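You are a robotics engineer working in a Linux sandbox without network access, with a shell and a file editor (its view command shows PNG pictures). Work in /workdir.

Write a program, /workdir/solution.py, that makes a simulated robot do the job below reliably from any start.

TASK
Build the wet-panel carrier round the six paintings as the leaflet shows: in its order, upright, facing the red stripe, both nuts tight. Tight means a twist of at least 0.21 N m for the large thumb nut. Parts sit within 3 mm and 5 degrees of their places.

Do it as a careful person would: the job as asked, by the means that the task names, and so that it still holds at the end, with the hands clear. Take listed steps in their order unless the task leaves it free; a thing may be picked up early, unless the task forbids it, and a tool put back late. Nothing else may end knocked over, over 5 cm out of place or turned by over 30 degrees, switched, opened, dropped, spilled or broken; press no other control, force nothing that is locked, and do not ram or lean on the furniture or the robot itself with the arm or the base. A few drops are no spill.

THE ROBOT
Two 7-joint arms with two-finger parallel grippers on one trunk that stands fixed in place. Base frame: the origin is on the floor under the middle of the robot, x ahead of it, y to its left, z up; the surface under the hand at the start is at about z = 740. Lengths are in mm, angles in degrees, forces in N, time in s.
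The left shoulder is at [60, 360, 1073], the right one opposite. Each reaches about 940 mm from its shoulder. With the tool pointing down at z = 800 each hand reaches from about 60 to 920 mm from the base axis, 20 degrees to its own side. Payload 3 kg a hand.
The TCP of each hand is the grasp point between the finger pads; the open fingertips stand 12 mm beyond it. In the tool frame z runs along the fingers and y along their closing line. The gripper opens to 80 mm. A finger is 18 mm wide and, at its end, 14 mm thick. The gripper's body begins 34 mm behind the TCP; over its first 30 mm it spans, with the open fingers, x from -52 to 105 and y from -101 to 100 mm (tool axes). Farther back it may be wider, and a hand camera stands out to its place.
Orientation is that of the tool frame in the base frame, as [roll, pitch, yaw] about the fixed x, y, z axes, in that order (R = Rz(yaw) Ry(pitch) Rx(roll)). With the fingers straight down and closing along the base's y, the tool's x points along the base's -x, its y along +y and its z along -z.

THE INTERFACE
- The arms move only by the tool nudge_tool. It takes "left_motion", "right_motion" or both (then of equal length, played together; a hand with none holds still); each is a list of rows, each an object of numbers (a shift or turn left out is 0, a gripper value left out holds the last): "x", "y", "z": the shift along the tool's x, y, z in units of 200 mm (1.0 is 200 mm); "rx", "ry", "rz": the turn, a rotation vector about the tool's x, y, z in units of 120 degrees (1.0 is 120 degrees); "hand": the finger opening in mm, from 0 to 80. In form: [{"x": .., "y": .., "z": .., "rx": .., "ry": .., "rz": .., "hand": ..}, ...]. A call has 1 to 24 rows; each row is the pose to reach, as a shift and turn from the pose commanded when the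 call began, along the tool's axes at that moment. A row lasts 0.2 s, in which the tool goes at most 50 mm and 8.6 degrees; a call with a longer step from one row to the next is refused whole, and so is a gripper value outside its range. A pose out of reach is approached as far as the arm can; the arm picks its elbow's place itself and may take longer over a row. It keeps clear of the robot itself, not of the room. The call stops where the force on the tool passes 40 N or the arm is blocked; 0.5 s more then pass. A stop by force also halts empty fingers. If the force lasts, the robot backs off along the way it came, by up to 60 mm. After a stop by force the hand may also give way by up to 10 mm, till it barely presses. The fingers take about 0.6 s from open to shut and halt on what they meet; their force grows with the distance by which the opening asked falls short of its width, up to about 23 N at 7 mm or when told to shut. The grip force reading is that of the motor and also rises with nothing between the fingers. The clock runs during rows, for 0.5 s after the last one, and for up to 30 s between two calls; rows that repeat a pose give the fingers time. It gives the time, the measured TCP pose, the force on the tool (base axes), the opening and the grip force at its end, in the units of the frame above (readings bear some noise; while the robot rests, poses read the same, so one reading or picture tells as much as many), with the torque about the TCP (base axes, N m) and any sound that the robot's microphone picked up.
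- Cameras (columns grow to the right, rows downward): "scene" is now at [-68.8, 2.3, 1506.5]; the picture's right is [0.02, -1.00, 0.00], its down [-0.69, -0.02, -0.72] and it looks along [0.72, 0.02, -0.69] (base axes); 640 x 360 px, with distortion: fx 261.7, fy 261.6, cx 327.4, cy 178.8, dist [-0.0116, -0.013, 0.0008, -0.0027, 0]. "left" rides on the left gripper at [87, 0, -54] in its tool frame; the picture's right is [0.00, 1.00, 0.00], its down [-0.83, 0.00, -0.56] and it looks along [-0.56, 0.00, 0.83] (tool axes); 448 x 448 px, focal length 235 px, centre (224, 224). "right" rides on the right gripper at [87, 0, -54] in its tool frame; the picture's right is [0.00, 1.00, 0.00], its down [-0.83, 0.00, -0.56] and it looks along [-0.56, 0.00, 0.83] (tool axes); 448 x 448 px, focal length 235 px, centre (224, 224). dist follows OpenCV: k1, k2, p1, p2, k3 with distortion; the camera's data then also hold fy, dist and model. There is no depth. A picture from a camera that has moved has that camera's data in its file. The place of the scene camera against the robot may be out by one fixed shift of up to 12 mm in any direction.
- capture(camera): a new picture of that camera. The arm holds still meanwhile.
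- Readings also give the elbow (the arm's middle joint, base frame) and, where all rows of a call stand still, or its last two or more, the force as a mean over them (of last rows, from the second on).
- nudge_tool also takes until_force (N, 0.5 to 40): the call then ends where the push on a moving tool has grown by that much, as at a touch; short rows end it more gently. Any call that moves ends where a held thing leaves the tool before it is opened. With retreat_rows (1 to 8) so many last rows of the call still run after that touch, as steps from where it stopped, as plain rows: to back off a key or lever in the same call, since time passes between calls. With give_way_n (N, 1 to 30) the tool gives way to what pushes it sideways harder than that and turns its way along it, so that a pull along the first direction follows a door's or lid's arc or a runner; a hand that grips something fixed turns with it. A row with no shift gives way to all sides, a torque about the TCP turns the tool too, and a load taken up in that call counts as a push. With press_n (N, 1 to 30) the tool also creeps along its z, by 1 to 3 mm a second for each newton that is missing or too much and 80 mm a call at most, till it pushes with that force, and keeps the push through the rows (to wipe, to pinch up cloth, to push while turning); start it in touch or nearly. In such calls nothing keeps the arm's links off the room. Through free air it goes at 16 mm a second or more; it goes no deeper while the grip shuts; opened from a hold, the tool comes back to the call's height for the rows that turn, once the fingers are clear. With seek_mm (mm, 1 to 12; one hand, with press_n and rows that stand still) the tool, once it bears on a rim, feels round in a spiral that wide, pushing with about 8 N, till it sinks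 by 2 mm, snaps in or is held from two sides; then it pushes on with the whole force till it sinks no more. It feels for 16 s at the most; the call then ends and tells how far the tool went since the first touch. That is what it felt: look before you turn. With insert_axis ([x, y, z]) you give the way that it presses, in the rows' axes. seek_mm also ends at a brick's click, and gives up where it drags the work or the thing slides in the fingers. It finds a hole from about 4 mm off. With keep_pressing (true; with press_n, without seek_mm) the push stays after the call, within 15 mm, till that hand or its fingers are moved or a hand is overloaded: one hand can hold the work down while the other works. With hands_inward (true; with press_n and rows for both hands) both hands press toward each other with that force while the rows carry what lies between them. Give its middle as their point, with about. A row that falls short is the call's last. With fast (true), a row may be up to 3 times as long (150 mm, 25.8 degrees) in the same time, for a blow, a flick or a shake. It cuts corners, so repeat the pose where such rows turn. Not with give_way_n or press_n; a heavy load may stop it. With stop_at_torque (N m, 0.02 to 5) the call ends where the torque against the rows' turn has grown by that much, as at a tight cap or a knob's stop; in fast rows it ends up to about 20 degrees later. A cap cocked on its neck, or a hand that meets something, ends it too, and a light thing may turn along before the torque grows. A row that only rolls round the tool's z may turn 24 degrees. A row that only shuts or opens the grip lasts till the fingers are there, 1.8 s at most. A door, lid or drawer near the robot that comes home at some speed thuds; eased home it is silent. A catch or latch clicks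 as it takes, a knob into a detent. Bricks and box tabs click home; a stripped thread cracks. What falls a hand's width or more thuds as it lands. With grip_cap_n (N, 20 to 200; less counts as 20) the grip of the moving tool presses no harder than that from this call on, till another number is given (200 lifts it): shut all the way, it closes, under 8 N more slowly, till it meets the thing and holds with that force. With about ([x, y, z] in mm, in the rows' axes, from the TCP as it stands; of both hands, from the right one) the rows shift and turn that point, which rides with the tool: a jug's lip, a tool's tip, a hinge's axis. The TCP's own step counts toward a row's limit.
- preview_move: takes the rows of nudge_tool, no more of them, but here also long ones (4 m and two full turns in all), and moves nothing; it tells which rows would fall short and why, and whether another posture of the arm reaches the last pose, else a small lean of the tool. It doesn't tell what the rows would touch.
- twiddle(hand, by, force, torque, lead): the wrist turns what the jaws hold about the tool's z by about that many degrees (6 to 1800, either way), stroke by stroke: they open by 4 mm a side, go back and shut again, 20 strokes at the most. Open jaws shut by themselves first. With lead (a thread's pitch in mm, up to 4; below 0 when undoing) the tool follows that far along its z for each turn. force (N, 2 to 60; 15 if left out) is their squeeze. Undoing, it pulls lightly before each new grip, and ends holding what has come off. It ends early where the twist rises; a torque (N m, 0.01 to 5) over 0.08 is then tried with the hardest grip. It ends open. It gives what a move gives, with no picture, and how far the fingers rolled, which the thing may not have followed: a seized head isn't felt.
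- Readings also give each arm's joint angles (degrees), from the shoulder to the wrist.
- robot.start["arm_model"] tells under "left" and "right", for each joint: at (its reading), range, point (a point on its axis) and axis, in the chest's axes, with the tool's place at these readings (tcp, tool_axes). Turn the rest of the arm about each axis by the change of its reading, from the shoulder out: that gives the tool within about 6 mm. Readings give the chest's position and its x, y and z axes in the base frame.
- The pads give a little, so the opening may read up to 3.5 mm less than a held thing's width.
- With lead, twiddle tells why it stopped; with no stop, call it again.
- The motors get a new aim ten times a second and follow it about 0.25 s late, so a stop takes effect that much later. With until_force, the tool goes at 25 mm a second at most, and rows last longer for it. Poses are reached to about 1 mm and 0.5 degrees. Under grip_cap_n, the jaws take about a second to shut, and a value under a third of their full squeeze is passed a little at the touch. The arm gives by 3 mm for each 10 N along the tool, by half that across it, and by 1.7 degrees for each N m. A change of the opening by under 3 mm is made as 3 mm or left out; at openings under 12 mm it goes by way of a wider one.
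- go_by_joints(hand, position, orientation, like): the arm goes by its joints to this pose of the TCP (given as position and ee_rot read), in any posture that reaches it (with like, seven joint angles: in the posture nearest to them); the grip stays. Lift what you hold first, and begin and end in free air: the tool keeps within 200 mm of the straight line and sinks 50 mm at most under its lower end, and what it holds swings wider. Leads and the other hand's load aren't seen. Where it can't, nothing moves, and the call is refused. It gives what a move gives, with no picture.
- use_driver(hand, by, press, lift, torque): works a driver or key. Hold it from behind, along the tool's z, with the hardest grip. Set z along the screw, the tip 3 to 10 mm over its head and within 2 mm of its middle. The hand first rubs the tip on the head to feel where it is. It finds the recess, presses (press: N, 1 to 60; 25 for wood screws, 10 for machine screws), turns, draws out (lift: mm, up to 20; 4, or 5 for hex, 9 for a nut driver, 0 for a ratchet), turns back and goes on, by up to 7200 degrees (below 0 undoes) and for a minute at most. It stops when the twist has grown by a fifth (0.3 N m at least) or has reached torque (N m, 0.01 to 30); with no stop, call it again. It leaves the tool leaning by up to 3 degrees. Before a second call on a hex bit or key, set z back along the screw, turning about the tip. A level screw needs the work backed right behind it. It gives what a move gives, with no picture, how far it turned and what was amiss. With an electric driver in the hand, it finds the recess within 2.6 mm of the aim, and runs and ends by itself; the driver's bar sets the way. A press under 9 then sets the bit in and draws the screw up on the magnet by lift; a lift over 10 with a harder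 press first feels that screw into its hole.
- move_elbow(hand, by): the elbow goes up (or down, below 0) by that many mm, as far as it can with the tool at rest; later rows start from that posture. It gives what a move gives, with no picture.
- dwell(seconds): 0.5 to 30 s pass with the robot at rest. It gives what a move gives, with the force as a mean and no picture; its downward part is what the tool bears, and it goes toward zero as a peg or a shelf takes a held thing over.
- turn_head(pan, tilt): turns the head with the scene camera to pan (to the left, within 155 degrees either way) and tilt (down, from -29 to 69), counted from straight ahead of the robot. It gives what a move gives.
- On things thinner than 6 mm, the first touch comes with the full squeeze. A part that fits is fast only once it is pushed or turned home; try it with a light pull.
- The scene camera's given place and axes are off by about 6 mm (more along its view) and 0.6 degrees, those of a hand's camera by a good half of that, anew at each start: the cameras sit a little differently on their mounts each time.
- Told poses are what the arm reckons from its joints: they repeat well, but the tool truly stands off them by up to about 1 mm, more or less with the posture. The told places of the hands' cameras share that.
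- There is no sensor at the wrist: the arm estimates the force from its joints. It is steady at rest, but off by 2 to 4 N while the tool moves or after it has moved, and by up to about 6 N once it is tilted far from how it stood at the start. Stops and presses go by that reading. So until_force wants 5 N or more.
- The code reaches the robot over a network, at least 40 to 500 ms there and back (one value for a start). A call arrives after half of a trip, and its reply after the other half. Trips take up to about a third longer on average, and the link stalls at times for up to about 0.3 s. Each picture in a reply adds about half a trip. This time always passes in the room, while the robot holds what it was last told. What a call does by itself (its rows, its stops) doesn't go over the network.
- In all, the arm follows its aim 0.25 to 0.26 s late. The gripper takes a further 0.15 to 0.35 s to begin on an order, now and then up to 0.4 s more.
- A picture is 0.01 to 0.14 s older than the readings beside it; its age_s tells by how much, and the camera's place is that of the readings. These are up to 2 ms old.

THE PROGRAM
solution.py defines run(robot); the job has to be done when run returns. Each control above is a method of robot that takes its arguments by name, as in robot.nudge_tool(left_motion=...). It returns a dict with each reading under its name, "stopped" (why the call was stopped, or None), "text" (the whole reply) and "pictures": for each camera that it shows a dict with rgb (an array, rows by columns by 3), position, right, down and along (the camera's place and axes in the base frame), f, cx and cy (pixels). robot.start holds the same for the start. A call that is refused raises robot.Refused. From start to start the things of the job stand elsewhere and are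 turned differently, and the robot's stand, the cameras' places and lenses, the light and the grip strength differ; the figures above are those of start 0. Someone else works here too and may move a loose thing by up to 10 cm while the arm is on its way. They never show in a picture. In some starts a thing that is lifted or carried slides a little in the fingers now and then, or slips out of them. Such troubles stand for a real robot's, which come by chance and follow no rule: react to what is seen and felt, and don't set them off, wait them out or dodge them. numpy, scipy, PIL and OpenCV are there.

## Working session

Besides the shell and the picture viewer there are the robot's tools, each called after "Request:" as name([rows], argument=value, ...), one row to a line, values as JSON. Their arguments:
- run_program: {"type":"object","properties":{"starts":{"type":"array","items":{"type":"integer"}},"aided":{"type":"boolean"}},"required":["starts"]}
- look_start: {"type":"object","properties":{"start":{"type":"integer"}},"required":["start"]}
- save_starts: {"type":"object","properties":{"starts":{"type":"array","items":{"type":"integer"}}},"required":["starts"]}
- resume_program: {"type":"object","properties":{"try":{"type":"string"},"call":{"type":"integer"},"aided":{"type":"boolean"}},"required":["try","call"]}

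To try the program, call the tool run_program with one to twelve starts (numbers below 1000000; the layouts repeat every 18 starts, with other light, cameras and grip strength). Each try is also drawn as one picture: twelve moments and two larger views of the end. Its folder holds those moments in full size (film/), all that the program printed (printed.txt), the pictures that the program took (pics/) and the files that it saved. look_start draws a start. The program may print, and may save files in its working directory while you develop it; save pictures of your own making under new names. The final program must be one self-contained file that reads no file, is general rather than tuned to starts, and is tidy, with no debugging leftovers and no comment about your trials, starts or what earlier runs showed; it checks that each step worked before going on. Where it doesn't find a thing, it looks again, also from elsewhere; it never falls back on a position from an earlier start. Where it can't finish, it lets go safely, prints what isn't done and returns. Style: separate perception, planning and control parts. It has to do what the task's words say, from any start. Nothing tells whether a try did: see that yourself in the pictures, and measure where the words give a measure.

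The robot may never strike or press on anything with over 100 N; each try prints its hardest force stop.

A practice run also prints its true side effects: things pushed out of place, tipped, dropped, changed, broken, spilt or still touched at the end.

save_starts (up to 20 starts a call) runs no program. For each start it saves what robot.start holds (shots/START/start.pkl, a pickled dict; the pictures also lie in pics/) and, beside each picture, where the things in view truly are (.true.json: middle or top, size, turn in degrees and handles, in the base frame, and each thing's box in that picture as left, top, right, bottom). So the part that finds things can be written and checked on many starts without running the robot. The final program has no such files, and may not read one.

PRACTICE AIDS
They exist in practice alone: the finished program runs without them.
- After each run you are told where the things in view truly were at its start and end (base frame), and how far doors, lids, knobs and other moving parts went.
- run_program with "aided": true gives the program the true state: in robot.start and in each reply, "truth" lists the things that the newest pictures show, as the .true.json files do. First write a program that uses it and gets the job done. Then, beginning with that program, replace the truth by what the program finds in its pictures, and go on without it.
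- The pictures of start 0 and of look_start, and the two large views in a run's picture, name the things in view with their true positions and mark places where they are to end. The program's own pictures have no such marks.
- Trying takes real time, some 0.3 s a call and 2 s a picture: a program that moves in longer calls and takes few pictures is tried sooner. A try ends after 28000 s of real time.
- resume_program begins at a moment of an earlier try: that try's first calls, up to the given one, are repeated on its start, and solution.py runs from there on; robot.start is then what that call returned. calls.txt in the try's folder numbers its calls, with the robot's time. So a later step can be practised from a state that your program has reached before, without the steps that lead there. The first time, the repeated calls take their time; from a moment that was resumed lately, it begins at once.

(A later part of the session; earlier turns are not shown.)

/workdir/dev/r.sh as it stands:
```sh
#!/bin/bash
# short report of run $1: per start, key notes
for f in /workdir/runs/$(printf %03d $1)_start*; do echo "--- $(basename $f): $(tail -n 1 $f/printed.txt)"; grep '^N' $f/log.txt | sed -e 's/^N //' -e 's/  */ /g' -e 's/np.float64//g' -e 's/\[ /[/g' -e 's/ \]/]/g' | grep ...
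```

Request:
run_program(starts=[108,109,110,111,112,113,114,115,116,118,119,120], aided=true)

```text
start 108: the program ran to its end; ended at 921 s after 562 calls; force stops 0; side effects: none; picture: runs/045_start108/film.png
truly, at the start (base frame, mm): carrier floor middle [806.0, 86.0, 816.0], turned 127.0 degrees; grooved end wall middle [729.0, 466.0, 805.0], turned -104.0 degrees; plywood guard middle [673.0, 336.0, 763.0], turned -91.0 degrees; grooved end wall middle [711.0, -326.0, 805.0], turned 100.0 degrees; plywood guard middle [729.0, -160.0, 763.0], turned -104.0 degrees; landscape painting middle [826.0, -184.0, 795.0], turned -104.0 degrees; landscape painting middle [713.0, 335.0, 795.0], turned -91.0 degrees; landscape painting middle [884.0, -199.0, 795.0], turned -104.0 degrees; landscape painting middle [833.0, 334.0, 795.0], turned -91.0 degrees; landscape painting middle [767.0, -170.0, 795.0], turned -104.0 degrees; landscape painting middle [773.0, 335.0, 795.0], turned -91.0 degrees; clamping bar middle [611.0, 39.0, 746.0], turned 90.0 degrees; carrying handle middle [596.0, 371.0, 767.0], turned 81.0 degrees; large thumb nut middle [584.0, -196.0, 747.0], turned 55.0 degrees; large thumb nut middle [599.0, -294.0, 747.0], turned -66.0 degrees; mortised block middle [711.0, -326.0, 748.0], turned -80.0 degrees
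truly, at the end (base frame, mm): carrier floor middle [666.0, 60.0, 816.0], turned 153.0 degrees; grooved end wall middle [596.0, 95.0, 804.0], turned -27.0 degrees; grooved end wall middle [735.0, 24.0, 804.0], turned 153.0 degrees; plywood guard middle [637.0, 3.0, 773.0], turned 153.0 degrees; landscape painting middle [645.0, 19.0, 805.0], turned 153.0 degrees; landscape painting middle [654.0, 35.0, 805.0], turned 153.0 degrees; landscape painting middle [678.0, 83.0, 805.0], turned 153.0 degrees; landscape painting middle [686.0, 99.0, 805.0], turned 153.0 degrees; clamping bar middle [666.0, 59.0, 865.0], turned 153.0 degrees; carrying handle middle [666.0, 59.0, 898.0], turned 153.0 degrees; large thumb nut middle [755.0, 14.0, 890.0], turned -153.0 degrees; large thumb nut middle [576.0, 106.0, 890.0], turned 84.0 degrees
The carrier is built and both nuts are tight.

start 109: the program ran to its end; ended at 831 s after 513 calls; force stops 0; side effects: none; picture: runs/045_start109/film.png
truly, at the start (base frame, mm): carrier floor middle [658.0, 95.0, 816.0], turned 97.0 degrees; grooved end wall middle [660.0, 536.0, 805.0], turned -95.0 degrees; plywood guard middle [646.0, 385.0, 763.0], turned -85.0 degrees; grooved end wall middle [753.0, -344.0, 805.0], turned 73.0 degrees; plywood guard middle [559.0, -164.0, 763.0], turned -98.0 degrees; landscape painting middle [658.0, -177.0, 795.0], turned -98.0 degrees; landscape painting middle [686.0, 389.0, 795.0], turned -85.0 degrees; landscape painting middle [717.0, -185.0, 795.0], turned -98.0 degrees; landscape painting middle [805.0, 399.0, 795.0], turned -85.0 degrees; landscape painting middle [599.0, -170.0, 795.0], turned -98.0 degrees; landscape painting middle [745.0, 394.0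, 795.0], turned -85.0 degrees; clamping bar middle [480.0, 116.0, 746.0], turned 78.0 degrees; carrying handle middle [501.0, 411.0, 767.0], turned -71.0 degrees; large thumb nut middle [830.0, 113.0, 747.0], turned -69.0 degrees; slotted drying block middle [638.0, -175.0, 750.0], turned -98.0 degrees; slotted drying block middle [725.0, 392.0, 750.0], turned -85.0 degrees
truly, at the end (base frame, mm): carrier floor middle [658.0, 95.0, 816.0], turned 97.0 degrees; grooved end wall middle [649.0, 172.0, 804.0], turned -83.0 degrees; plywood guard middle [720.0, 101.0, 773.0], turned 97.0 degrees; grooved end wall middle [667.0, 17.0, 804.0], turned 97.0 degrees; plywood guard middle [595.0, 87.0, 773.0], turned 97.0 degrees; landscape painting middle [614.0, 89.0, 805.0], turned 97.0 degrees; landscape painting middle [631.0, 92.0, 805.0], turned 97.0 degrees; landscape painting middle [649.0, 94.0, 805.0], turned 97.0 degrees; landscape painting middle [667.0, 96.0, 805.0], turned 96.0 degrees; landscape painting middle [685.0, 98.0, 805.0], turned 97.0 degrees; landscape painting middle [703.0, 99.0, 805.0], turned 96.0 degrees; clamping bar middle [658.0, 95.0, 865.0], turned 97.0 degrees; carrying handle middle [659.0, 95.0, 898.0], turned -83.0 degrees; large thumb nut middle [646.0, 195.0, 890.0], turned 29.0 degrees; large thumb nut middle [670.0, -6.0, 890.0], turned -99.0 degrees
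The carrier is built and both nuts are tight.

start 110: the program ran to its end; ended at 821 s after 534 calls; force stops 0; side effects: none; picture: runs/045_start110/film.png
truly, at the start (base frame, mm): carrier floor middle [723.0, 98.0, 816.0], turned -75.0 degrees; grooved end wall middle [749.0, 513.0, 805.0], turned -84.0 degrees; plywood guard middle [646.0, 388.0, 763.0], turned -96.0 degrees; grooved end wall middle [795.0, -314.0, 805.0], turned 79.0 degrees; plywood guard middle [651.0, -197.0, 763.0], turned -64.0 degrees; landscape painting middle [741.0, -153.0, 795.0], turned -64.0 degrees; landscape painting middle [686.0, 384.0, 795.0], turned -96.0 degrees; landscape painting middle [795.0, -127.0, 795.0], turned -64.0 degrees; landscape painting middle [805.0, 371.0, 795.0], turned -96.0 degrees; landscape painting middle [687.0, -179.0, 795.0], turned -64.0 degrees; landscape painting middle [745.0, 377.0, 795.0], turned -96.0 degrees; clamping bar middle [561.0, 181.0, 746.0], turned -96.0 degrees; carrying handle middle [536.0, 543.0, 767.0], turned 96.0 degrees; large thumb nut middle [514.0, 10.0, 747.0], turned 165.0 degrees; large thumb nut middle [647.0, -348.0, 747.0], turned 27.0 degrees; slotted drying block middle [723.0, -162.0, 750.0], turned -64.0 degrees
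truly, at the end (base frame, mm): carrier floor middle [663.0, 72.0, 816.0], turned -100.0 degrees; grooved end wall middle [676.0, 149.0, 804.0], turned -100.0 degrees; grooved end wall middle [649.0, -4.0, 804.0], turned 80.0 degrees; plywood guard middle [601.0, 83.0, 773.0], turned 80.0 degrees; landscape painting middle [707.0, 66.0, 805.0], turned -100.0 degrees; landscape painting middle [689.0, 67.0, 805.0], turned -100.0 degrees; landscape painting middle [795.0, -128.0, 795.0], turned -64.0 degrees; landscape painting middle [805.0, 371.0, 795.0], turned -96.0 degrees; landscape painting middle [687.0, -179.0, 795.0], turned -64.0 degrees; landscape painting middle [745.0, 377.0, 795.0], turned -96.0 degrees; clamping bar middle [522.0, 189.0, 746.0], turned -90.0 degrees; carrying handle middle [536.0, 543.0, 767.0], turned 96.0 degrees; large thumb nut middle [514.0, 10.0, 747.0], turned 165.0 degrees; large thumb nut middle [647.0, -348.0, 747.0], turned 27.0 degrees
Trouble: the green painting doesn't come free
Trouble: can't make out the floor
Trouble: can't make out the floor
Not done: green painting, yellow painting, orange painting, red painting, bar, handle, nut, tightening the nuts

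start 111: the program ran to its end; ended at 1029 s after 680 calls; force stops 0; side effects: none; picture: runs/045_start111/film.png
truly, at the start (base frame, mm): carrier floor middle [631.0, 11.0, 816.0], turned 9.0 degrees; grooved end wall middle [589.0, 406.0, 805.0], turned -77.0 degrees; plywood guard middle [553.0, 224.0, 763.0], turned -81.0 degrees; grooved end wall middle [513.0, -439.0, 805.0], turned 66.0 degrees; plywood guard middle [567.0, -238.0, 763.0], turned -81.0 degrees; landscape painting middle [666.0, -222.0, 795.0], turned -81.0 degrees; landscape painting middle [593.0, 230.0, 795.0], turned -81.0 degrees; landscape painting middle [725.0, -213.0, 795.0], turned -81.0 degrees; landscape painting middle [712.0, 248.0, 795.0], turned -81.0 degrees; landscape painting middle [607.0, -232.0, 795.0], turned -81.0 degrees; landscape painting middle [652.0, 239.0, 795.0], turned -81.0 degrees; clamping bar middle [433.0, -4.0, 746.0], turned -92.0 degrees; carrying handle middle [471.0, 300.0, 767.0], turned 88.0 degrees; large thumb nut middle [508.0, -143.0, 747.0], turned 0.0 degrees; large thumb nut middle [629.0, -510.0, 747.0], turned 38.0 degrees; slotted drying block middle [633.0, 236.0, 750.0], turned -81.0 degrees
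truly, at the end (base frame, mm): carrier floor middle [631.0, 11.0, 816.0], turned 9.0 degrees; grooved end wall middle [708.0, 23.0, 804.0], turned -171.0 degrees; grooved end wall middle [554.0, -1.0, 804.0], turned 9.0 degrees; landscape painting middle [624.0, 55.0, 805.0], turned 9.0 degrees; landscape painting middle [628.0, 38.0, 805.0], turned 9.0 degrees; landscape painting middle [638.0, -34.0, 805.0], turned 9.0 degrees; clamping bar middle [631.0, 11.0, 865.0], turned -171.0 degrees; carrying handle middle [631.0, 11.0, 898.0], turned 9.0 degrees; large thumb nut middle [417.0, -128.0, 747.0], turned 2.0 degrees; large thumb nut middle [629.0, -510.0, 747.0], turned 38.0 degrees; mortised block middle [513.0, -439.0, 748.0], turned -114.0 degrees
Trouble: the fingers missed the nut
Trouble: can't make out the floor
Trouble: can't make out the floor
Not done: nut, tightening the nuts

start 112: the program ran to its end; ended at 919 s after 622 calls; force stops 0; side effects: none; picture: runs/045_start112/film.png
truly, at the start (base frame, mm): carrier floor middle [781.0, 146.0, 816.0], turned -102.0 degrees; grooved end wall middle [711.0, 580.0, 805.0], turned -113.0 degrees; plywood guard middle [682.0, 405.0, 763.0], turned -74.0 degrees; grooved end wall middle [777.0, -272.0, 805.0], turned 87.0 degrees; plywood guard middle [606.0, -149.0, 763.0], turned -70.0 degrees; landscape painting middle [700.0, -114.0, 795.0], turned -70.0 degrees; landscape painting middle [720.0, 416.0, 795.0], turned -74.0 degrees; landscape painting middle [756.0, -94.0, 795.0], turned -70.0 degrees; landscape painting middle [835.0, 449.0, 795.0], turned -74.0 degrees; landscape painting middle [643.0, -135.0, 795.0], turned -70.0 degrees; landscape painting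 middle [778.0, 433.0, 795.0], turned -74.0 degrees; clamping bar middle [549.0, 131.0, 746.0], turned 90.0 degrees; carrying handle middle [485.0, 363.0, 767.0], turned -88.0 degrees; large thumb nut middle [638.0, 179.0, 747.0], turned -124.0 degrees; slotted drying block middle [681.0, -121.0, 750.0], turned -70.0 degrees; mortised block middle [777.0, -272.0, 748.0], turned -93.0 degrees
truly, at the end (base frame, mm): carrier floor middle [641.0, 121.0, 816.0], turned -142.0 degrees; grooved end wall middle [703.0, 169.0, 804.0], turned -142.0 degrees; plywood guard middle [602.0, 171.0, 773.0], turned -142.0 degrees; grooved end wall middle [579.0, 74.0, 804.0], turned 38.0 degrees; plywood guard middle [680.0, 72.0, 773.0], turned -142.0 degrees; landscape painting middle [668.0, 85.0, 805.0], turned -143.0 degrees; landscape painting middle [657.0, 99.0, 805.0], turned -142.0 degrees; landscape painting middle [646.0, 113.0, 805.0], turned -142.0 degrees; landscape painting middle [624.0, 142.0, 805.0], turned -142.0 degrees; landscape painting middle [613.0, 157.0, 805.0], turned -142.0 degrees; clamping bar middle [641.0, 122.0, 865.0], turned 38.0 degrees; carrying handle middle [641.0, 121.0, 898.0], turned 37.0 degrees; large thumb nut middle [721.0, 182.0, 890.0], turned 95.0 degrees; large thumb nut middle [561.0, 59.0, 890.0], turned 88.0 degrees
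The carrier is built and both nuts are tight.

start 113: the program ran to its end; ended at 1100 s after 644 calls; force stops 0; side effects: none; picture: runs/045_start113/film.png
truly, at the start (base frame, mm): carrier floor middle [729.0, 33.0, 816.0], turned -177.0 degrees; grooved end wall middle [694.0, 482.0, 805.0], turned -97.0 degrees; plywood guard middle [674.0, 332.0, 763.0], turned -93.0 degrees; grooved end wall middle [806.0, -361.0, 805.0], turned 92.0 degrees; plywood guard middle [748.0, -196.0, 763.0], turned -86.0 degrees; landscape painting middle [847.0, -189.0, 795.0], turned -86.0 degrees; landscape painting middle [714.0, 330.0, 795.0], turned -93.0 degrees; landscape painting middle [907.0, -184.0, 795.0], turned -86.0 degrees; landscape painting middle [834.0, 323.0, 795.0], turned -93.0 degrees; landscape painting middle [788.0, -193.0, 795.0], turned -86.0 degrees; landscape painting middle [774.0, 326.0, 795.0], turned -93.0 degrees; clamping bar middle [520.0, -121.0, 746.0], turned -77.0 degrees; carrying handle middle [615.0, 281.0, 767.0], turned -93.0 degrees; large thumb nut middle [549.0, 183.0, 747.0], turned -10.0 degrees; large thumb nut middle [542.0, 76.0, 747.0], turned -165.0 degrees; slotted drying block middle [754.0, 328.0, 750.0], turned -93.0 degrees
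truly, at the end (base frame, mm): carrier floor middle [707.0, 36.0, 816.0], turned -136.0 degrees; grooved end wall middle [763.0, 90.0, 804.0], turned -136.0 degrees; plywood guard middle [664.0, 81.0, 773.0], turned -136.0 degrees; grooved end wall middle [651.0, -19.0, 804.0], turned 44.0 degrees; plywood guard middle [751.0, -10.0, 773.0], turned -136.0 degrees; landscape painting middle [739.0, 4.0, 805.0], turned -136.0 degrees; landscape painting middle [727.0, 17.0, 805.0], turned -136.0 degrees; landscape painting middle [701.0, 42.0, 805.0], turned -136.0 degrees; landscape painting middle [688.0, 54.0, 805.0], turned -136.0 degrees; landscape painting middle [676.0, 68.0, 805.0], turned -136.0 degrees; clamping bar middle [707.0, 36.0, 865.0], turned -136.0 degrees; carrying handle middle [708.0, 36.0, 898.0], turned 44.0 degrees; large thumb nut middle [634.0, -34.0, 890.0], turned -149.0 degrees; large thumb nut middle [779.0, 106.0, 890.0], turned 104.0 degrees
Trouble: the orange painting doesn't come free
The carrier is built and both nuts are tight.

start 114: the program ran to its end; ended at 1026 s after 676 calls; force stops 0; side effects: pc handle on the floor; picture: runs/045_start114/film.png
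truly, at the start (base frame, mm): carrier floor middle [642.0, 29.0, 816.0], turned 4.0 degrees; grooved end wall middle [632.0, 440.0, 805.0], turned -53.0 degrees; plywood guard middle [687.0, 235.0, 763.0], turned -100.0 degrees; grooved end wall middle [702.0, -439.0, 805.0], turned 100.0 degrees; plywood guard middle [472.0, -198.0, 763.0], turned -97.0 degrees; landscape painting middle [571.0, -209.0, 795.0], turned -97.0 degrees; landscape painting middle [727.0, 228.0, 795.0], turned -100.0 degrees; landscape painting middle [631.0, -216.0, 795.0], turned -97.0 degrees; landscape painting middle [845.0, 208.0, 795.0], turned -100.0 degrees; landscape painting middle [512.0, -202.0, 795.0], turned -97.0 degrees; landscape painting middle [786.0, 218.0, 795.0], turned -100.0 degrees; clamping bar middle [450.0, 63.0, 746.0], turned -91.0 degrees; carrying handle middle [511.0, 277.0, 767.0], turned 93.0 degrees; large thumb nut middle [583.0, -368.0, 747.0], turned 123.0 degrees; large thumb nut middle [814.0, -307.0, 747.0], turned -82.0 degrees; slotted drying block middle [552.0, -207.0, 750.0], turned -97.0 degrees
truly, at the end (base frame, mm): carrier floor middle [642.0, 7.0, 816.0], turned -6.0 degrees; grooved end wall middle [564.0, 16.0, 804.0], turned -7.0 degrees; grooved end wall middle [719.0, -1.0, 804.0], turned 174.0 degrees; plywood guard middle [636.0, -55.0, 773.0], turned -6.0 degrees; landscape painting middle [648.0, 53.0, 805.0], turned -6.0 degrees; landscape painting middle [646.0, 35.0, 805.0], turned -6.0 degrees; landscape painting middle [640.0, -19.0, 805.0], turned -6.0 degrees; landscape painting middle [636.0, -37.0, 805.0], turned -6.0 degrees; clamping bar middle [642.0, 8.0, 865.0], turned 173.0 degrees; large thumb nut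 middle [583.0, -368.0, 747.0], turned 123.0 degrees; large thumb nut middle [814.0, -307.0, 747.0], turned -82.0 degrees
Trouble: the left hand was stopped on its way
Trouble: can't make out the floor
Trouble: can't make out the floor
Not done: handle, nut, tightening the nuts

start 115: the program ran to its end; ended at 984 s after 564 calls; force stops 0; side effects: none; picture: runs/045_start115/film.png
truly, at the start (base frame, mm): carrier floor middle [737.0, 54.0, 816.0], turned -173.0 degrees; grooved end wall middle [713.0, 529.0, 805.0], turned -89.0 degrees; plywood guard middle [730.0, 319.0, 763.0], turned -59.0 degrees; grooved end wall middle [661.0, -354.0, 805.0], turned 111.0 degrees; plywood guard middle [681.0, -185.0, 763.0], turned -90.0 degrees; landscape painting middle [781.0, -184.0, 795.0], turned -90.0 degrees; landscape painting middle [764.0, 339.0, 795.0], turned -59.0 degrees; landscape painting middle [841.0, -184.0, 795.0], turned -90.0 degrees; landscape painting middle [867.0, 401.0, 795.0], turned -59.0 degrees; landscape painting middle [721.0, -184.0, 795.0], turned -90.0 degrees; landscape painting middle [816.0, 370.0, 795.0], turned -59.0 degrees; clamping bar middle [560.0, 100.0, 746.0], turned -90.0 degrees; carrying handle middle [497.0, 198.0, 767.0], turned 95.0 degrees; large thumb nut middle [577.0, -146.0, 747.0], turned 17.0 degrees; large thumb nut middle [492.0, -283.0, 747.0], turned -7.0 degrees; slotted drying block middle [761.0, -184.0, 750.0], turned -90.0 degrees
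truly, at the end (base frame, mm): carrier floor middle [658.0, 27.0, 816.0], turned -173.0 degrees; grooved end wall middle [581.0, 17.0, 804.0], turned 7.0 degrees; plywood guard middle [650.0, 89.0, 773.0], turned -173.0 degrees; grooved end wall middle [736.0, 37.0, 804.0], turned -173.0 degrees; landscape painting middle [663.0, -18.0, 805.0], turned -173.0 degrees; landscape painting middle [661.0, 1.0, 805.0], turned -173.0 degrees; landscape painting middle [898.0, -193.0, 753.0], turned -91.0 degrees; landscape painting middle [852.0, 391.0, 795.0], turned -59.0 degrees; landscape painting middle [720.0, -184.0, 795.0], turned -90.0 degrees; landscape painting middle [800.0, 360.0, 795.0], turned -59.0 degrees; clamping bar middle [492.0, -59.0, 746.0], turned -90.0 degrees; carrying handle middle [492.0, 191.0, 767.0], turned 90.0 degrees; large thumb nut middle [577.0, -146.0, 747.0], turned 17.0 degrees; large thumb nut middle [492.0, -283.0, 747.0], turned -7.0 degrees
Trouble: the right hand was stopped on its way
Trouble: can't make out the rack, bar
Trouble: can't make out the rack, bar
Not done: green painting, yellow painting, orange painting, red painting, bar, handle, nut, tightening the nuts

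start 116: the program ran to its end; ended at 1053 s after 680 calls; force stops 0; side effects: none; picture: runs/045_start116/film.png
truly, at the start (base frame, mm): carrier floor middle [798.0, 53.0, 816.0], turned -175.0 degrees; grooved end wall middle [734.0, 507.0, 805.0], turned -107.0 degrees; plywood guard middle [684.0, 339.0, 763.0], turned -94.0 degrees; grooved end wall middle [706.0, -345.0, 805.0], turned 65.0 degrees; plywood guard middle [729.0, -156.0, 763.0], turned -88.0 degrees; landscape painting middle [829.0, -152.0, 795.0], turned -88.0 degrees; landscape painting middle [724.0, 336.0, 795.0], turned -94.0 degrees; landscape painting middle [889.0, -150.0, 795.0], turned -88.0 degrees; landscape painting middle [844.0, 327.0, 795.0], turned -94.0 degrees; landscape painting middle [769.0, -154.0, 795.0], turned -88.0 degrees; landscape painting middle [784.0, 332.0, 795.0], turned -94.0 degrees; clamping bar middle [563.0, 143.0, 746.0], turned -106.0 degrees; carrying handle middle [583.0, 481.0, 767.0], turned 88.0 degrees; large thumb nut middle [469.0, 74.0, 747.0], turned -99.0 degrees; large thumb nut middle [511.0, -41.0, 747.0], turned -62.0 degrees; mortised block middle [706.0, -345.0, 748.0], turned -115.0 degrees
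truly, at the end (base frame, mm): carrier floor middle [678.0, 54.0, 816.0], turned -176.0 degrees; grooved end wall middle [756.0, 60.0, 804.0], turned -176.0 degrees; plywood guard middle [683.0, -9.0, 773.0], turned -176.0 degrees; grooved end wall middle [601.0, 49.0, 804.0], turned 4.0 degrees; plywood guard middle [675.0, 117.0, 773.0], turned -176.0 degrees; landscape painting middle [682.0, 9.0, 805.0], turned -176.0 degrees; landscape painting middle [680.0, 27.0, 805.0], turned -176.0 degrees; landscape painting middle [679.0, 46.0, 805.0], turned -176.0 degrees; landscape painting middle [677.0, 63.0, 805.0], turned -176.0 degrees; landscape painting middle [765.0, -156.0, 795.0], turned -88.0 degrees; landscape painting middle [784.0, 332.0, 795.0], turned -94.0 degrees; clamping bar middle [567.0, 193.0, 746.0], turned 180.0 degrees; carrying handle middle [583.0, 481.0, 767.0], turned 88.0 degrees; large thumb nut middle [469.0, 74.0, 747.0], turned -99.0 degrees; large thumb nut middle [511.0, -41.0, 747.0], turned -62.0 degrees
Trouble: the blue painting doesn't come free
Trouble: the right hand was stopped on its way
Trouble: can't make out the rack
Trouble: can't make out the rack
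Not done: orange painting, red painting, bar, handle, nut, tightening the nuts

start 118: the program ran to its end; ended at 1014 s after 559 calls; force stops 0; side effects: none; picture: runs/045_start118/film.png
truly, at the start (base frame, mm): carrier floor middle [782.0, 219.0, 816.0], turned -83.0 degrees; grooved end wall middle [719.0, 607.0, 805.0], turned -92.0 degrees; plywood guard middle [647.0, 478.0, 763.0], turned -88.0 degrees; grooved end wall middle [882.0, -231.0, 805.0], turned 78.0 degrees; plywood guard middle [627.0, -95.0, 763.0], turned -79.0 degrees; landscape painting middle [725.0, -75.0, 795.0], turned -79.0 degrees; landscape painting middle [687.0, 480.0, 795.0], turned -88.0 degrees; landscape painting middle [784.0, -63.0, 795.0], turned -79.0 degrees; landscape painting middle [806.0, 484.0, 795.0], turned -88.0 degrees; landscape painting middle [666.0, -87.0, 795.0], turned -79.0 degrees; landscape painting middle [746.0, 482.0, 795.0], turned -88.0 degrees; clamping bar middle [609.0, 197.0, 746.0], turned -92.0 degrees; carrying handle middle [572.0, 450.0, 767.0], turned -103.0 degrees; large thumb nut middle [535.0, 273.0, 747.0], turned 49.0 degrees; large thumb nut middle [538.0, 207.0, 747.0], turned -26.0 degrees; slotted drying block middle [705.0, -79.0, 750.0], turned -79.0 degrees
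truly, at the end (base frame, mm): carrier floor middle [642.0, 146.0, 816.0], turned -123.0 degrees; grooved end wall middle [684.0, 211.0, 804.0], turned -123.0 degrees; plywood guard middle [589.0, 180.0, 773.0], turned -123.0 degrees; grooved end wall middle [599.0, 80.0, 804.0], turned 57.0 degrees; landscape painting middle [680.0, 121.0, 805.0], turned -123.0 degrees; landscape painting middle [635.0, 152.0, 805.0], turned -123.0 degrees; landscape painting middle [619.0, 161.0, 805.0], turned -123.0 degrees; landscape painting middle [604.0, 171.0, 805.0], turned -123.0 degrees; clamping bar middle [642.0, 146.0, 865.0], turned -123.0 degrees; carrying handle middle [642.0, 146.0, 898.0], turned 57.0 degrees; large thumb nut middle [697.0, 230.0, 890.0], turned -66.0 degrees; large thumb nut middle [587.0, 61.0, 890.0], turned 29.0 degrees
The carrier is built and both nuts are tight.

start 119: the program ran to its end; ended at 895 s after 559 calls; force stops 0; side effects: none; picture: runs/045_start119/film.png
truly, at the start (base frame, mm): carrier floor middle [709.0, 200.0, 816.0], turned -117.0 degrees; grooved end wall middle [747.0, 634.0, 805.0], turned -86.0 degrees; plywood guard middle [552.0, 476.0, 763.0], turned -86.0 degrees; grooved end wall middle [672.0, -232.0, 805.0], turned 78.0 degrees; plywood guard middle [665.0, -66.0, 763.0], turned -105.0 degrees; landscape painting middle [761.0, -92.0, 795.0], turned -105.0 degrees; landscape painting middle [592.0, 479.0, 795.0], turned -86.0 degrees; landscape painting middle [819.0, -108.0, 795.0], turned -105.0 degrees; landscape painting middle [712.0, 488.0, 795.0], turned -86.0 degrees; landscape painting middle [703.0, -77.0, 795.0], turned -105.0 degrees; landscape painting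 middle [652.0, 483.0, 795.0], turned -86.0 degrees; clamping bar middle [527.0, 147.0, 746.0], turned -97.0 degrees; carrying handle middle [435.0, 486.0, 767.0], turned -99.0 degrees; large thumb nut middle [451.0, -9.0, 747.0], turned -138.0 degrees; large thumb nut middle [454.0, 165.0, 747.0], turned -14.0 degrees; slotted drying block middle [742.0, -87.0, 750.0], turned -105.0 degrees
truly, at the end (base frame, mm): carrier floor middle [607.0, 151.0, 816.0], turned -118.0 degrees; grooved end wall middle [644.0, 220.0, 804.0], turned -118.0 degrees; plywood guard middle [552.0, 181.0, 773.0], turned -119.0 degrees; grooved end wall middle [570.0, 82.0, 804.0], turned 62.0 degrees; plywood guard middle [663.0, 121.0, 773.0], turned -118.0 degrees; landscape painting middle [647.0, 130.0, 805.0], turned -118.0 degrees; landscape painting middle [631.0, 138.0, 805.0], turned -118.0 degrees; landscape painting middle [615.0, 146.0, 805.0], turned -118.0 degrees; landscape painting middle [599.0, 156.0, 805.0], turned -118.0 degrees; landscape painting middle [584.0, 164.0, 805.0], turned -118.0 degrees; landscape painting middle [567.0, 172.0, 805.0], turned -118.0 degrees; clamping bar middle [607.0, 151.0, 865.0], turned 62.0 degrees; carrying handle middle [607.0, 151.0, 898.0], turned 62.0 degrees; large thumb nut middle [559.0, 62.0, 890.0], turned 104.0 degrees; large thumb nut middle [655.0, 240.0, 890.0], turned -132.0 degrees
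The carrier is built and both nuts are tight.

start 120: the program ran to its end; ended at 981 s after 641 calls; force stops 0; side effects: none; picture: runs/045_start120/film.png
truly, at the start (base frame, mm): carrier floor middle [762.0, 163.0, 816.0], turned 175.0 degrees; grooved end wall middle [717.0, 547.0, 805.0], turned -102.0 degrees; plywood guard middle [625.0, 393.0, 763.0], turned -90.0 degrees; grooved end wall middle [701.0, -353.0, 805.0], turned 94.0 degrees; plywood guard middle [700.0, -119.0, 763.0], turned -96.0 degrees; landscape painting middle [799.0, -131.0, 795.0], turned -96.0 degrees; landscape painting middle [665.0, 393.0, 795.0], turned -90.0 degrees; landscape painting middle [859.0, -137.0, 795.0], turned -96.0 degrees; landscape painting middle [785.0, 393.0, 795.0], turned -90.0 degrees; landscape painting middle [740.0, -124.0, 795.0], turned -96.0 degrees; landscape painting middle [725.0, 393.0, 795.0], turned -90.0 degrees; clamping bar middle [564.0, 64.0, 746.0], turned 94.0 degrees; carrying handle middle [513.0, 368.0, 767.0], turned -96.0 degrees; large thumb nut middle [810.0, -283.0, 747.0], turned -125.0 degrees; large thumb nut middle [635.0, -33.0, 747.0], turned 6.0 degrees; slotted drying block middle [779.0, -128.0, 750.0], turned -96.0 degrees
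truly, at the end (base frame, mm): carrier floor middle [644.0, 87.0, 816.0], turned 175.0 degrees; grooved end wall middle [567.0, 94.0, 804.0], turned -5.0 degrees; grooved end wall middle [722.0, 80.0, 804.0], turned 175.0 degrees; plywood guard middle [640.0, 24.0, 773.0], turned 175.0 degrees; landscape painting middle [641.0, 42.0, 805.0], turned 175.0 degrees; landscape painting middle [642.0, 60.0, 805.0], turned 175.0 degrees; landscape painting middle [646.0, 114.0, 805.0], turned 175.0 degrees; landscape painting middle [648.0, 131.0, 805.0], turned 175.0 degrees; clamping bar middle [644.0, 86.0, 865.0], turned 175.0 degrees; carrying handle middle [645.0, 87.0, 898.0], turned -5.0 degrees; large thumb nut middle [544.0, 95.0, 890.0], turned 41.0 degrees; large thumb nut middle [745.0, 78.0, 890.0], turned -177.0 degrees
The carrier is built and both nuts are tight.
```

```bash
cd /workdir; dev/r.sh 45 "trouble|plan" 170
```

```text
--- 045_start108: The carrier is built and both nuts are tight.
plan [('bar', [4, -448, -90]), ('floor', [-140, -25, 25]), ('rack', [-53, 13, 0])]
--- 045_start109: The carrier is built and both nuts are tight.
plan [('nut', [-6, 102, 0])]
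--- 045_start110: Not done: green painting, yellow painting, orange painting, red painting, bar, handle, nut, tightening the nuts
plan [('bar', [-39, 9, 6]), ('floor', [-60, -25, -25])]
!!!! trouble the green painting doesn't come free ['assemble', 'take']
!!!! trouble can't make out the floor ['survey']
!!!! trouble can't make out the floor ['survey']
--- 045_start111: Not done: nut, tightening the nuts
plan [('handle', [-48, -32, 32])]
!!!! trouble the fingers missed the nut ['assemble', 'take', 'close_on']
!!!! trouble can't make out the floor ['survey']
!!!! trouble can't make out the floor ['survey']
--- 045_start112: The carrier is built and both nuts are tight.
plan [('bar', [-54, -190, 0]), ('nut', [-59, 62, 0]), ('floor', [-140, -25, -40])]
--- 045_start113: The carrier is built and both nuts are tight.
plan [('floor', [-40, 0, 0]), ('rack', [-85, -7, 0])]
!!!! trouble the orange painting doesn't come free ['assemble', 'take']
plan [('floor', [20, 0, 40])]
--- 045_start114: Not done: handle, nut, tightening the nuts
plan [('floor', [0, -25, -12]), ('rack', [-20, 3, 0])]
!!!! trouble the left hand was stopped on its way ['assemble', 'seat_on_rods', 'reach', 'travel', 'move']
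!!!! trouble can't make out the floor ['survey']
!!!! trouble can't make out the floor ['survey']
--- 045_start115: Not done: green painting, yellow painting, orange painting, red painting, bar, handle, nut, tightening the nuts
plan [('handle', [-4, -7, -5]), ('bar', [-67, -159, 0]), ('floor', [-80, -25, 0]), ('rack', [-17, -10, 0])]
!!!! trouble the right hand was stopped on its way ['assemble', 'seat_panel', 'reach', 'travel', 'move']
!!!! trouble can't make out the rack, bar ['survey']
!!!! trouble can't make out the rack, bar ['survey']
--- 045_start116: Not done: orange painting, red painting, bar, handle, nut, tightening the nuts
plan [('bar', [4, 49, -74]), ('floor', [-120, 0, 0]), ('rack', [-70, -3, 0])]
!!!! trouble the blue painting doesn't come free ['assemble', 'take']
plan []
!!!! trouble the right hand was stopped on its way ['assemble', 'seat_panel', 'reach', 'travel', 'move']
!!!! trouble can't make out the rack ['survey']
!!!! trouble can't make out the rack ['survey']
--- 045_start118: The carrier is built and both nuts are tight.
plan [('bar', [-65, -356, 2]), ('floor', [-140, -75, -40])]
--- 045_start119: The carrier is built and both nuts are tight.
plan [('bar', [-38, 170, 7]), ('floor', [-100, -50, 0])]
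--- 045_start120: The carrier is built and both nuts are tight.
plan [('bar', [-13, -197, -4]), ('nut', [-154, 1, 0]), ('floor', [-120, -75, 0]), ('rack', [-45, 5, 0])]
```

```bash
cd /workdir/runs; ctx(){ echo "=== $1"; grep -m${4:-1} -B$3 "$2" 045_start$1/log.txt | tail -n $(($3+1)) | sed -e 's/  */ /g' | cut -c1-290; }; ctx 114 "was stopped on its way" 10; ctx 115 "was stopped on its way" 9; ctx 116 "was stopped on its way" 9
```

```text
=== 114
 #455 capture left shot 79
N sight handle base [-0.4 0.2 -0.1] own [ 0.92 65.57] T d[-0.8 -0.4 1.3] yaw 0.0 tilt 0
 #456 nudge l 2 [513.3, 256.1, 809.0] [-179.8, 0.1, -87.0] F [-0.3, 0.6, 1.3] M [-0.27, 0.03, -0.03] gap 33.5 q [ 13 17 0 144 0 19 106] t 649.3 
 #457 nudge l 7 {'until_force': 9.0} [512.6, 256.1, 784.5] [-179.8, 0.1, -87.0] F [-0.6, 0.5, 0.9] M [-0.02, -0.01, 0.04] gap 33.5 q [ 13 21 0 143 0 16 106] t 651.3 
 #458 nudge l 1 [512.6, 256.1, 784.6] [-179.8, 0.1, -87.0] F [-0.6, 0.4, 1.0] M [-0.06, -0.02, 0.05] gap 11.8 q [ 13 21 0 143 0 16 106] t 652.4 
 #459 nudge l 4 {'until_force': 14.0} [513.2, 255.8, 796.6] [-179.8, 0.0, -87.0] F [0.4, -1.3, 0.9] M [0.06, 0.02, -0.11] gap 11.8 q [ 13 19 0 143 0 17 106] t 653.8 
 #460 nudge l 5 [513.3, 256.3, 996.0] [-179.8, 0.0, -87.0] F [0.2, -0.5, -0.1] M [0.04, -0.05, -0.09] gap 11.8 q [ 13 -8 0 140 0 48 106] t 655.5 
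 #461 go_by l 0 {'like': array([ 28., 20., 0., 103., -0., 57., 22.])} [626.1, 55.7, 996.6] [-179.8, 0.0, 173.6] F [1.0, 0.2, 0.0] M [-0.16, 0.19, -0.07] gap 12.9 q [ 27 20 2 102 0 57 22] t 658.3 
 #462 nudge l 1 [625.8, 56.5, 958.4] [-179.8, 0.1, 173.7] F [-0.1, 0.4, 1.1] M [-0.04, 0.16, 0.1] gap 0.0 q [ 27 23 2 105 0 52 22] t 659.0 stopped in row 1 (left hand): the held thing left the tool; the commanded pose is now the measured one
 stopped in row 1 (left hand): the held thing left the tool; the commanded pose is now the measured one
N !!!! trouble the left hand was stopped on its way ['assemble', 'seat_on_rods', 'reach', 'travel', 'move']
=== 115
 #341 nudge r 1 [839.8, -206.2, 901.1] [179.9, -0.1, -89.9] F [0.6, -1.4, 0.2] M [0.18, -0.05, 0.0] gap 24.6 q [ 10 62 3 47 -3 72 -78] t 557.0 
 #343 capture right shot 58
N sight green painting base [ 0.3 0.2 -0. ] own [-0.5 0.3 0. -0.2 -0. 0.3] [ 0.95 40.18] T d[-0.2 2. 0. ] yaw -0.2 tilt 0
 #344 nudge r 2 [839.9, -206.0, 865.1] [179.9, -0.1, -89.9] F [-0.9, 0.6, 2.4] M [0.17, -0.22, -0.04] gap 24.6 q [ 10 64 3 48 -3 68 -78] t 559.9 
 #345 nudge r 7 {'until_force': 9.0} [840.1, -206.0, 840.9] [179.9, -0.1, -89.9] F [0.1, 0.4, 1.3] M [0.12, -0.15, -0.07] gap 24.6 q [ 10 66 3 47 -3 67 -78] t 562.0 
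 #346 nudge r 1 [840.1, -206.0, 841.0] [179.9, -0.1, -89.9] F [0.2, 0.4, 1.4] M [0.13, -0.16, -0.07] gap 3.5 q [ 10 66 3 47 -3 67 -78] t 563.4 
 #347 nudge r 6 {'until_force': 14.0} [840.2, -206.1, 863.0] [179.9, -0.1, -89.9] F [-1.3, -1.2, 0.2] M [0.23, -0.32, -0.12] gap 3.5 q [ 10 64 3 47 -3 68 -78] t 565.3 
 #348 nudge r 5 [826.4, -208.6, 966.0] [179.9, -0.1, -89.9] F [0.3, -1.2, -0.5] M [0.28, -0.19, -0.06] gap 0.0 q [ 9 53 4 53 -3 74 -78] t 566.8 stopped in row 3 (right hand): the held thing left the tool; the commanded pose is now the measured one
 stopped in row 3 (right hand): the held thing left the tool; the commanded pose is now the measured one
N !!!! trouble the right hand was stopped on its way ['assemble', 'seat_panel', 'reach', 'travel', 'move']
=== 116
 #456 nudge r 1 [767.5, -153.2, 901.1] [-179.9, 0.1, 92.3] F [-2.6, 0.5, -0.3] M [-0.1, -0.15, -0.19] gap 24.4 q [ 17 44 0 78 0 58 104] t 668.8 
 #458 capture right shot 80
N sight orange painting base [-0.2 0.1 0.1] own [-0.1 0. -0. 0.1 0. -0.1] [ 0.9 35.08] T d[-0.1 -1.1 0. ] yaw -0.2 tilt 0
 #459 nudge r 2 [766.7, -153.2, 865.5] [-179.9, 0.1, 92.3] F [-3.1, 1.2, -2.1] M [-0.16, -0.17, -0.08] gap 24.4 q [ 17 47 0 78 0 55 104] t 671.0 
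 #460 nudge r 7 {'until_force': 9.0} [767.0, -153.0, 841.2] [-179.9, 0.1, 92.3] F [-4.2, 2.2, 0.0] M [-0.17, -0.38, -0.01] gap 24.4 q [ 17 49 -1 78 0 53 104] t 673.0 
 #461 nudge r 1 [767.0, -153.0, 841.1] [-179.9, 0.1, 92.3] F [-4.2, 2.4, 0.0] M [-0.18, -0.34, -0.02] gap 3.6 q [ 17 49 -1 78 0 53 104] t 674.1 
 #462 nudge r 6 {'until_force': 14.0} [766.6, -153.0, 863.1] [-179.9, 0.1, 92.3] F [-3.3, -1.4, -2.7] M [0.1, -0.12, -0.28] gap 4.0 q [ 17 47 -1 78 1 55 104] t 675.9 
 #463 nudge r 5 [766.6, -153.2, 872.7] [-179.8, 0.1, 92.3] F [-5.4, -0.5, -0.9] M [0.04, -0.34, -0.18] gap 0.0 q [ 17 46 -1 78 1 56 104] t 677.0 stopped in row 1 (right hand): the held thing left the tool; the commanded pose is now the measured one
 stopped in row 1 (right hand): the held thing left the tool; the commanded pose is now the measured one
N !!!! trouble the right hand was stopped on its way ['assemble', 'seat_panel', 'reach', 'travel', 'move']
```

```bash
cd /workdir/runs; ctx(){ echo "=== $1"; grep -m${4:-1} -B$3 "$2" 045_start$1/log.txt | tail -n $(($3+1)) | sed -e 's/  */ /g' | cut -c1-290; }; ctx 110 "come free" 6; ctx 113 "come free" 5; ctx 116 "come free" 5; ctx 111 "missed the nut" 9
```

```text
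=== 110
N sight green painting base [ 0.5 -0.5 0.2] own [-0.2 0. 0. -0.2 0. -0.1] [ 0.91 32.7 ] T d[-0.8 0.5 0. ] yaw -0.1 tilt 0
 #313 nudge r 2 [795.4, -127.5, 865.4] [-180.0, 0.2, -63.8] F [-2.7, -1.2, -1.6] M [0.09, -0.27, 0.03] gap 24.3 q [ 16 55 2 63 -2 61 -98] t 438.5 
 #314 nudge r 7 {'until_force': 9.0} [795.5, -127.6, 841.5] [-180.0, 0.2, -63.8] F [-2.2, -0.9, -0.4] M [-0.02, -0.21, 0.08] gap 24.3 q [ 16 58 2 63 -2 59 -98] t 440.4 
 #315 nudge r 1 [795.6, -127.6, 841.4] [-180.0, 0.2, -63.8] F [-2.0, -0.9, -0.7] M [-0.02, -0.19, 0.07] gap 3.5 q [ 16 58 2 63 -2 59 -98] t 441.6 
 #316 nudge r 6 {'until_force': 14.0} [795.6, -127.6, 863.9] [-180.0, 0.2, -63.8] F [-1.5, -0.7, -2.4] M [0.05, -0.08, 0.0] gap 0.0 q [ 16 56 2 63 -2 61 -98] t 443.7 stopped in row 6 (right hand): the held thing left the tool; the commanded pose is now the measured one
 stopped in row 6 (right hand): the held thing left the tool; the commanded pose is now the measured one
N !!!! trouble the green painting doesn't come free ['assemble', 'take']
=== 113
 #360 nudge r 2 [786.9, -194.0, 865.3] [179.9, 0.0, 94.3] F [0.0, -3.0, 0.0] M [0.23, 0.0, -0.02] gap 24.4 q [13 49 -1 75 1 56 98] t 618.1 
 #361 nudge r 7 {'until_force': 9.0} [788.0, -193.7, 841.9] [179.8, 0.0, 94.3] F [-0.7, -1.7, 0.6] M [0.19, 0.02, 0.02] gap 24.4 q [14 51 -1 74 1 54 98] t 620.2 
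 #362 nudge r 1 [787.7, -193.7, 841.6] [179.9, 0.0, 94.3] F [-0.8, -2.0, 0.7] M [0.24, 0.04, 0.01] gap 3.4 q [14 51 -1 74 1 54 98] t 621.6 
 #363 nudge r 6 {'until_force': 14.0} [787.4, -194.2, 863.8] [179.8, 0.0, 94.3] F [-0.4, -3.2, 1.6] M [0.27, -0.08, 0.04] gap 0.0 q [14 49 -1 75 1 56 98] t 623.5 stopped in row 6 (right hand): the held thing left the tool; the commanded pose is now the measured one
 stopped in row 6 (right hand): the held thing left the tool; the commanded pose is now the measured one
N !!!! trouble the orange painting doesn't come free ['assemble', 'take']
=== 116
 #295 nudge l 2 [724.0, 336.9, 865.5] [180.0, -0.1, 85.9] F [-0.4, 1.2, 0.4] M [-0.28, -0.11, -0.12] gap 23.6 q [ 2 35 0 101 0 45 -92] t 428.9 
 #296 nudge l 7 {'until_force': 9.0} [723.9, 336.8, 841.4] [180.0, -0.1, 85.9] F [0.4, 1.6, 0.1] M [-0.37, 0.01, 0.0] gap 23.6 q [ 2 37 0 100 0 42 -92] t 430.9 
 #297 nudge l 1 [723.9, 336.9, 841.0] [180.0, -0.1, 85.9] F [0.3, 1.4, -0.1] M [-0.33, 0.02, -0.01] gap 3.6 q [ 2 37 0 100 0 42 -92] t 432.1 
 #298 nudge l 6 {'until_force': 14.0} [723.9, 337.0, 863.0] [180.0, -0.1, 85.9] F [0.3, 1.0, -0.3] M [-0.18, -0.08, -0.17] gap 0.0 q [ 2 35 0 101 0 45 -92] t 434.0 stopped in row 6 (left hand): the held thing left the tool; the commanded pose is now the measured one
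 stopped in row 6 (left hand): the held thing left the tool; the commanded pose is now the measured one
N !!!! trouble the blue painting doesn't come free ['assemble', 'take']
=== 111
 #454 go_by l 0 {'like': array([-44., -32., 0., 146., -0., 66., -44.])} [329.7, 619.8, 1099.6] [180.0, 0.0, -179.9] F [0.8, 1.1, 0.0] M [-0.15, 0.18, 0.03] gap 25.9 q [-42 -32 -1 146 -1 66 -43] t 639.2 
 #455 nudge l 1 [330.1, 619.7, 1099.6] [180.0, 0.0, -179.9] F [0.7, 1.1, -0.1] M [-0.16, 0.17, 0.03] gap 25.9 q [-42 -32 -1 146 -1 66 -43] t 640.0 
 #456 go_by r 0 {'like': array([ 26., 8., 0., 138., 0., 34., 11.])} [508.5, -142.8, 896.9] [-180.0, -0.2, -165.1] F [0.1, -2.1, -0.4] M [0.29, -0.21, 0.0] gap 62.6 q [ 26 8 0 138 0 35 11] t 642.8 
 #457 nudge r 2 [508.1, -142.8, 816.9] [179.9, -0.2, -165.2] F [-0.7, 0.7, 1.0] M [0.06, -0.05, 0.01] gap 44.6 q [ 25 19 0 137 0 24 11] t 644.3 
 #459 capture right shot 79
N sight nut base [-1.3 -0.7 0. ] own [ 0.7 20.32] T d[1.1 0.7 0. ] yaw 0.0 tilt 0
 #460 nudge r 2 [507.0, -143.8, 780.8] [179.9, -0.2, -165.2] F [2.0, -1.2, 1.3] M [0.11, 0.36, -0.05] gap 44.6 q [ 25 25 0 136 0 19 11] t 646.5 
 #461 nudge r 7 {'until_force': 9.0} [507.3, -143.7, 756.6] [179.9, -0.2, -165.2] F [1.6, 0.4, 0.9] M [-0.01, 0.13, 0.01] gap 44.6 q [ 25 29 0 135 0 16 11] t 648.4 
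 #462 nudge r 1 [507.4, -143.7, 756.6] [179.9, -0.2, -165.2] F [1.9, 0.6, 0.6] M [-0.04, 0.14, 0.01] gap 0.0 q [ 25 29 0 135 0 16 11] t 649.6 
N !!!! trouble the fingers missed the nut ['assemble', 'take', 'close_on']
```

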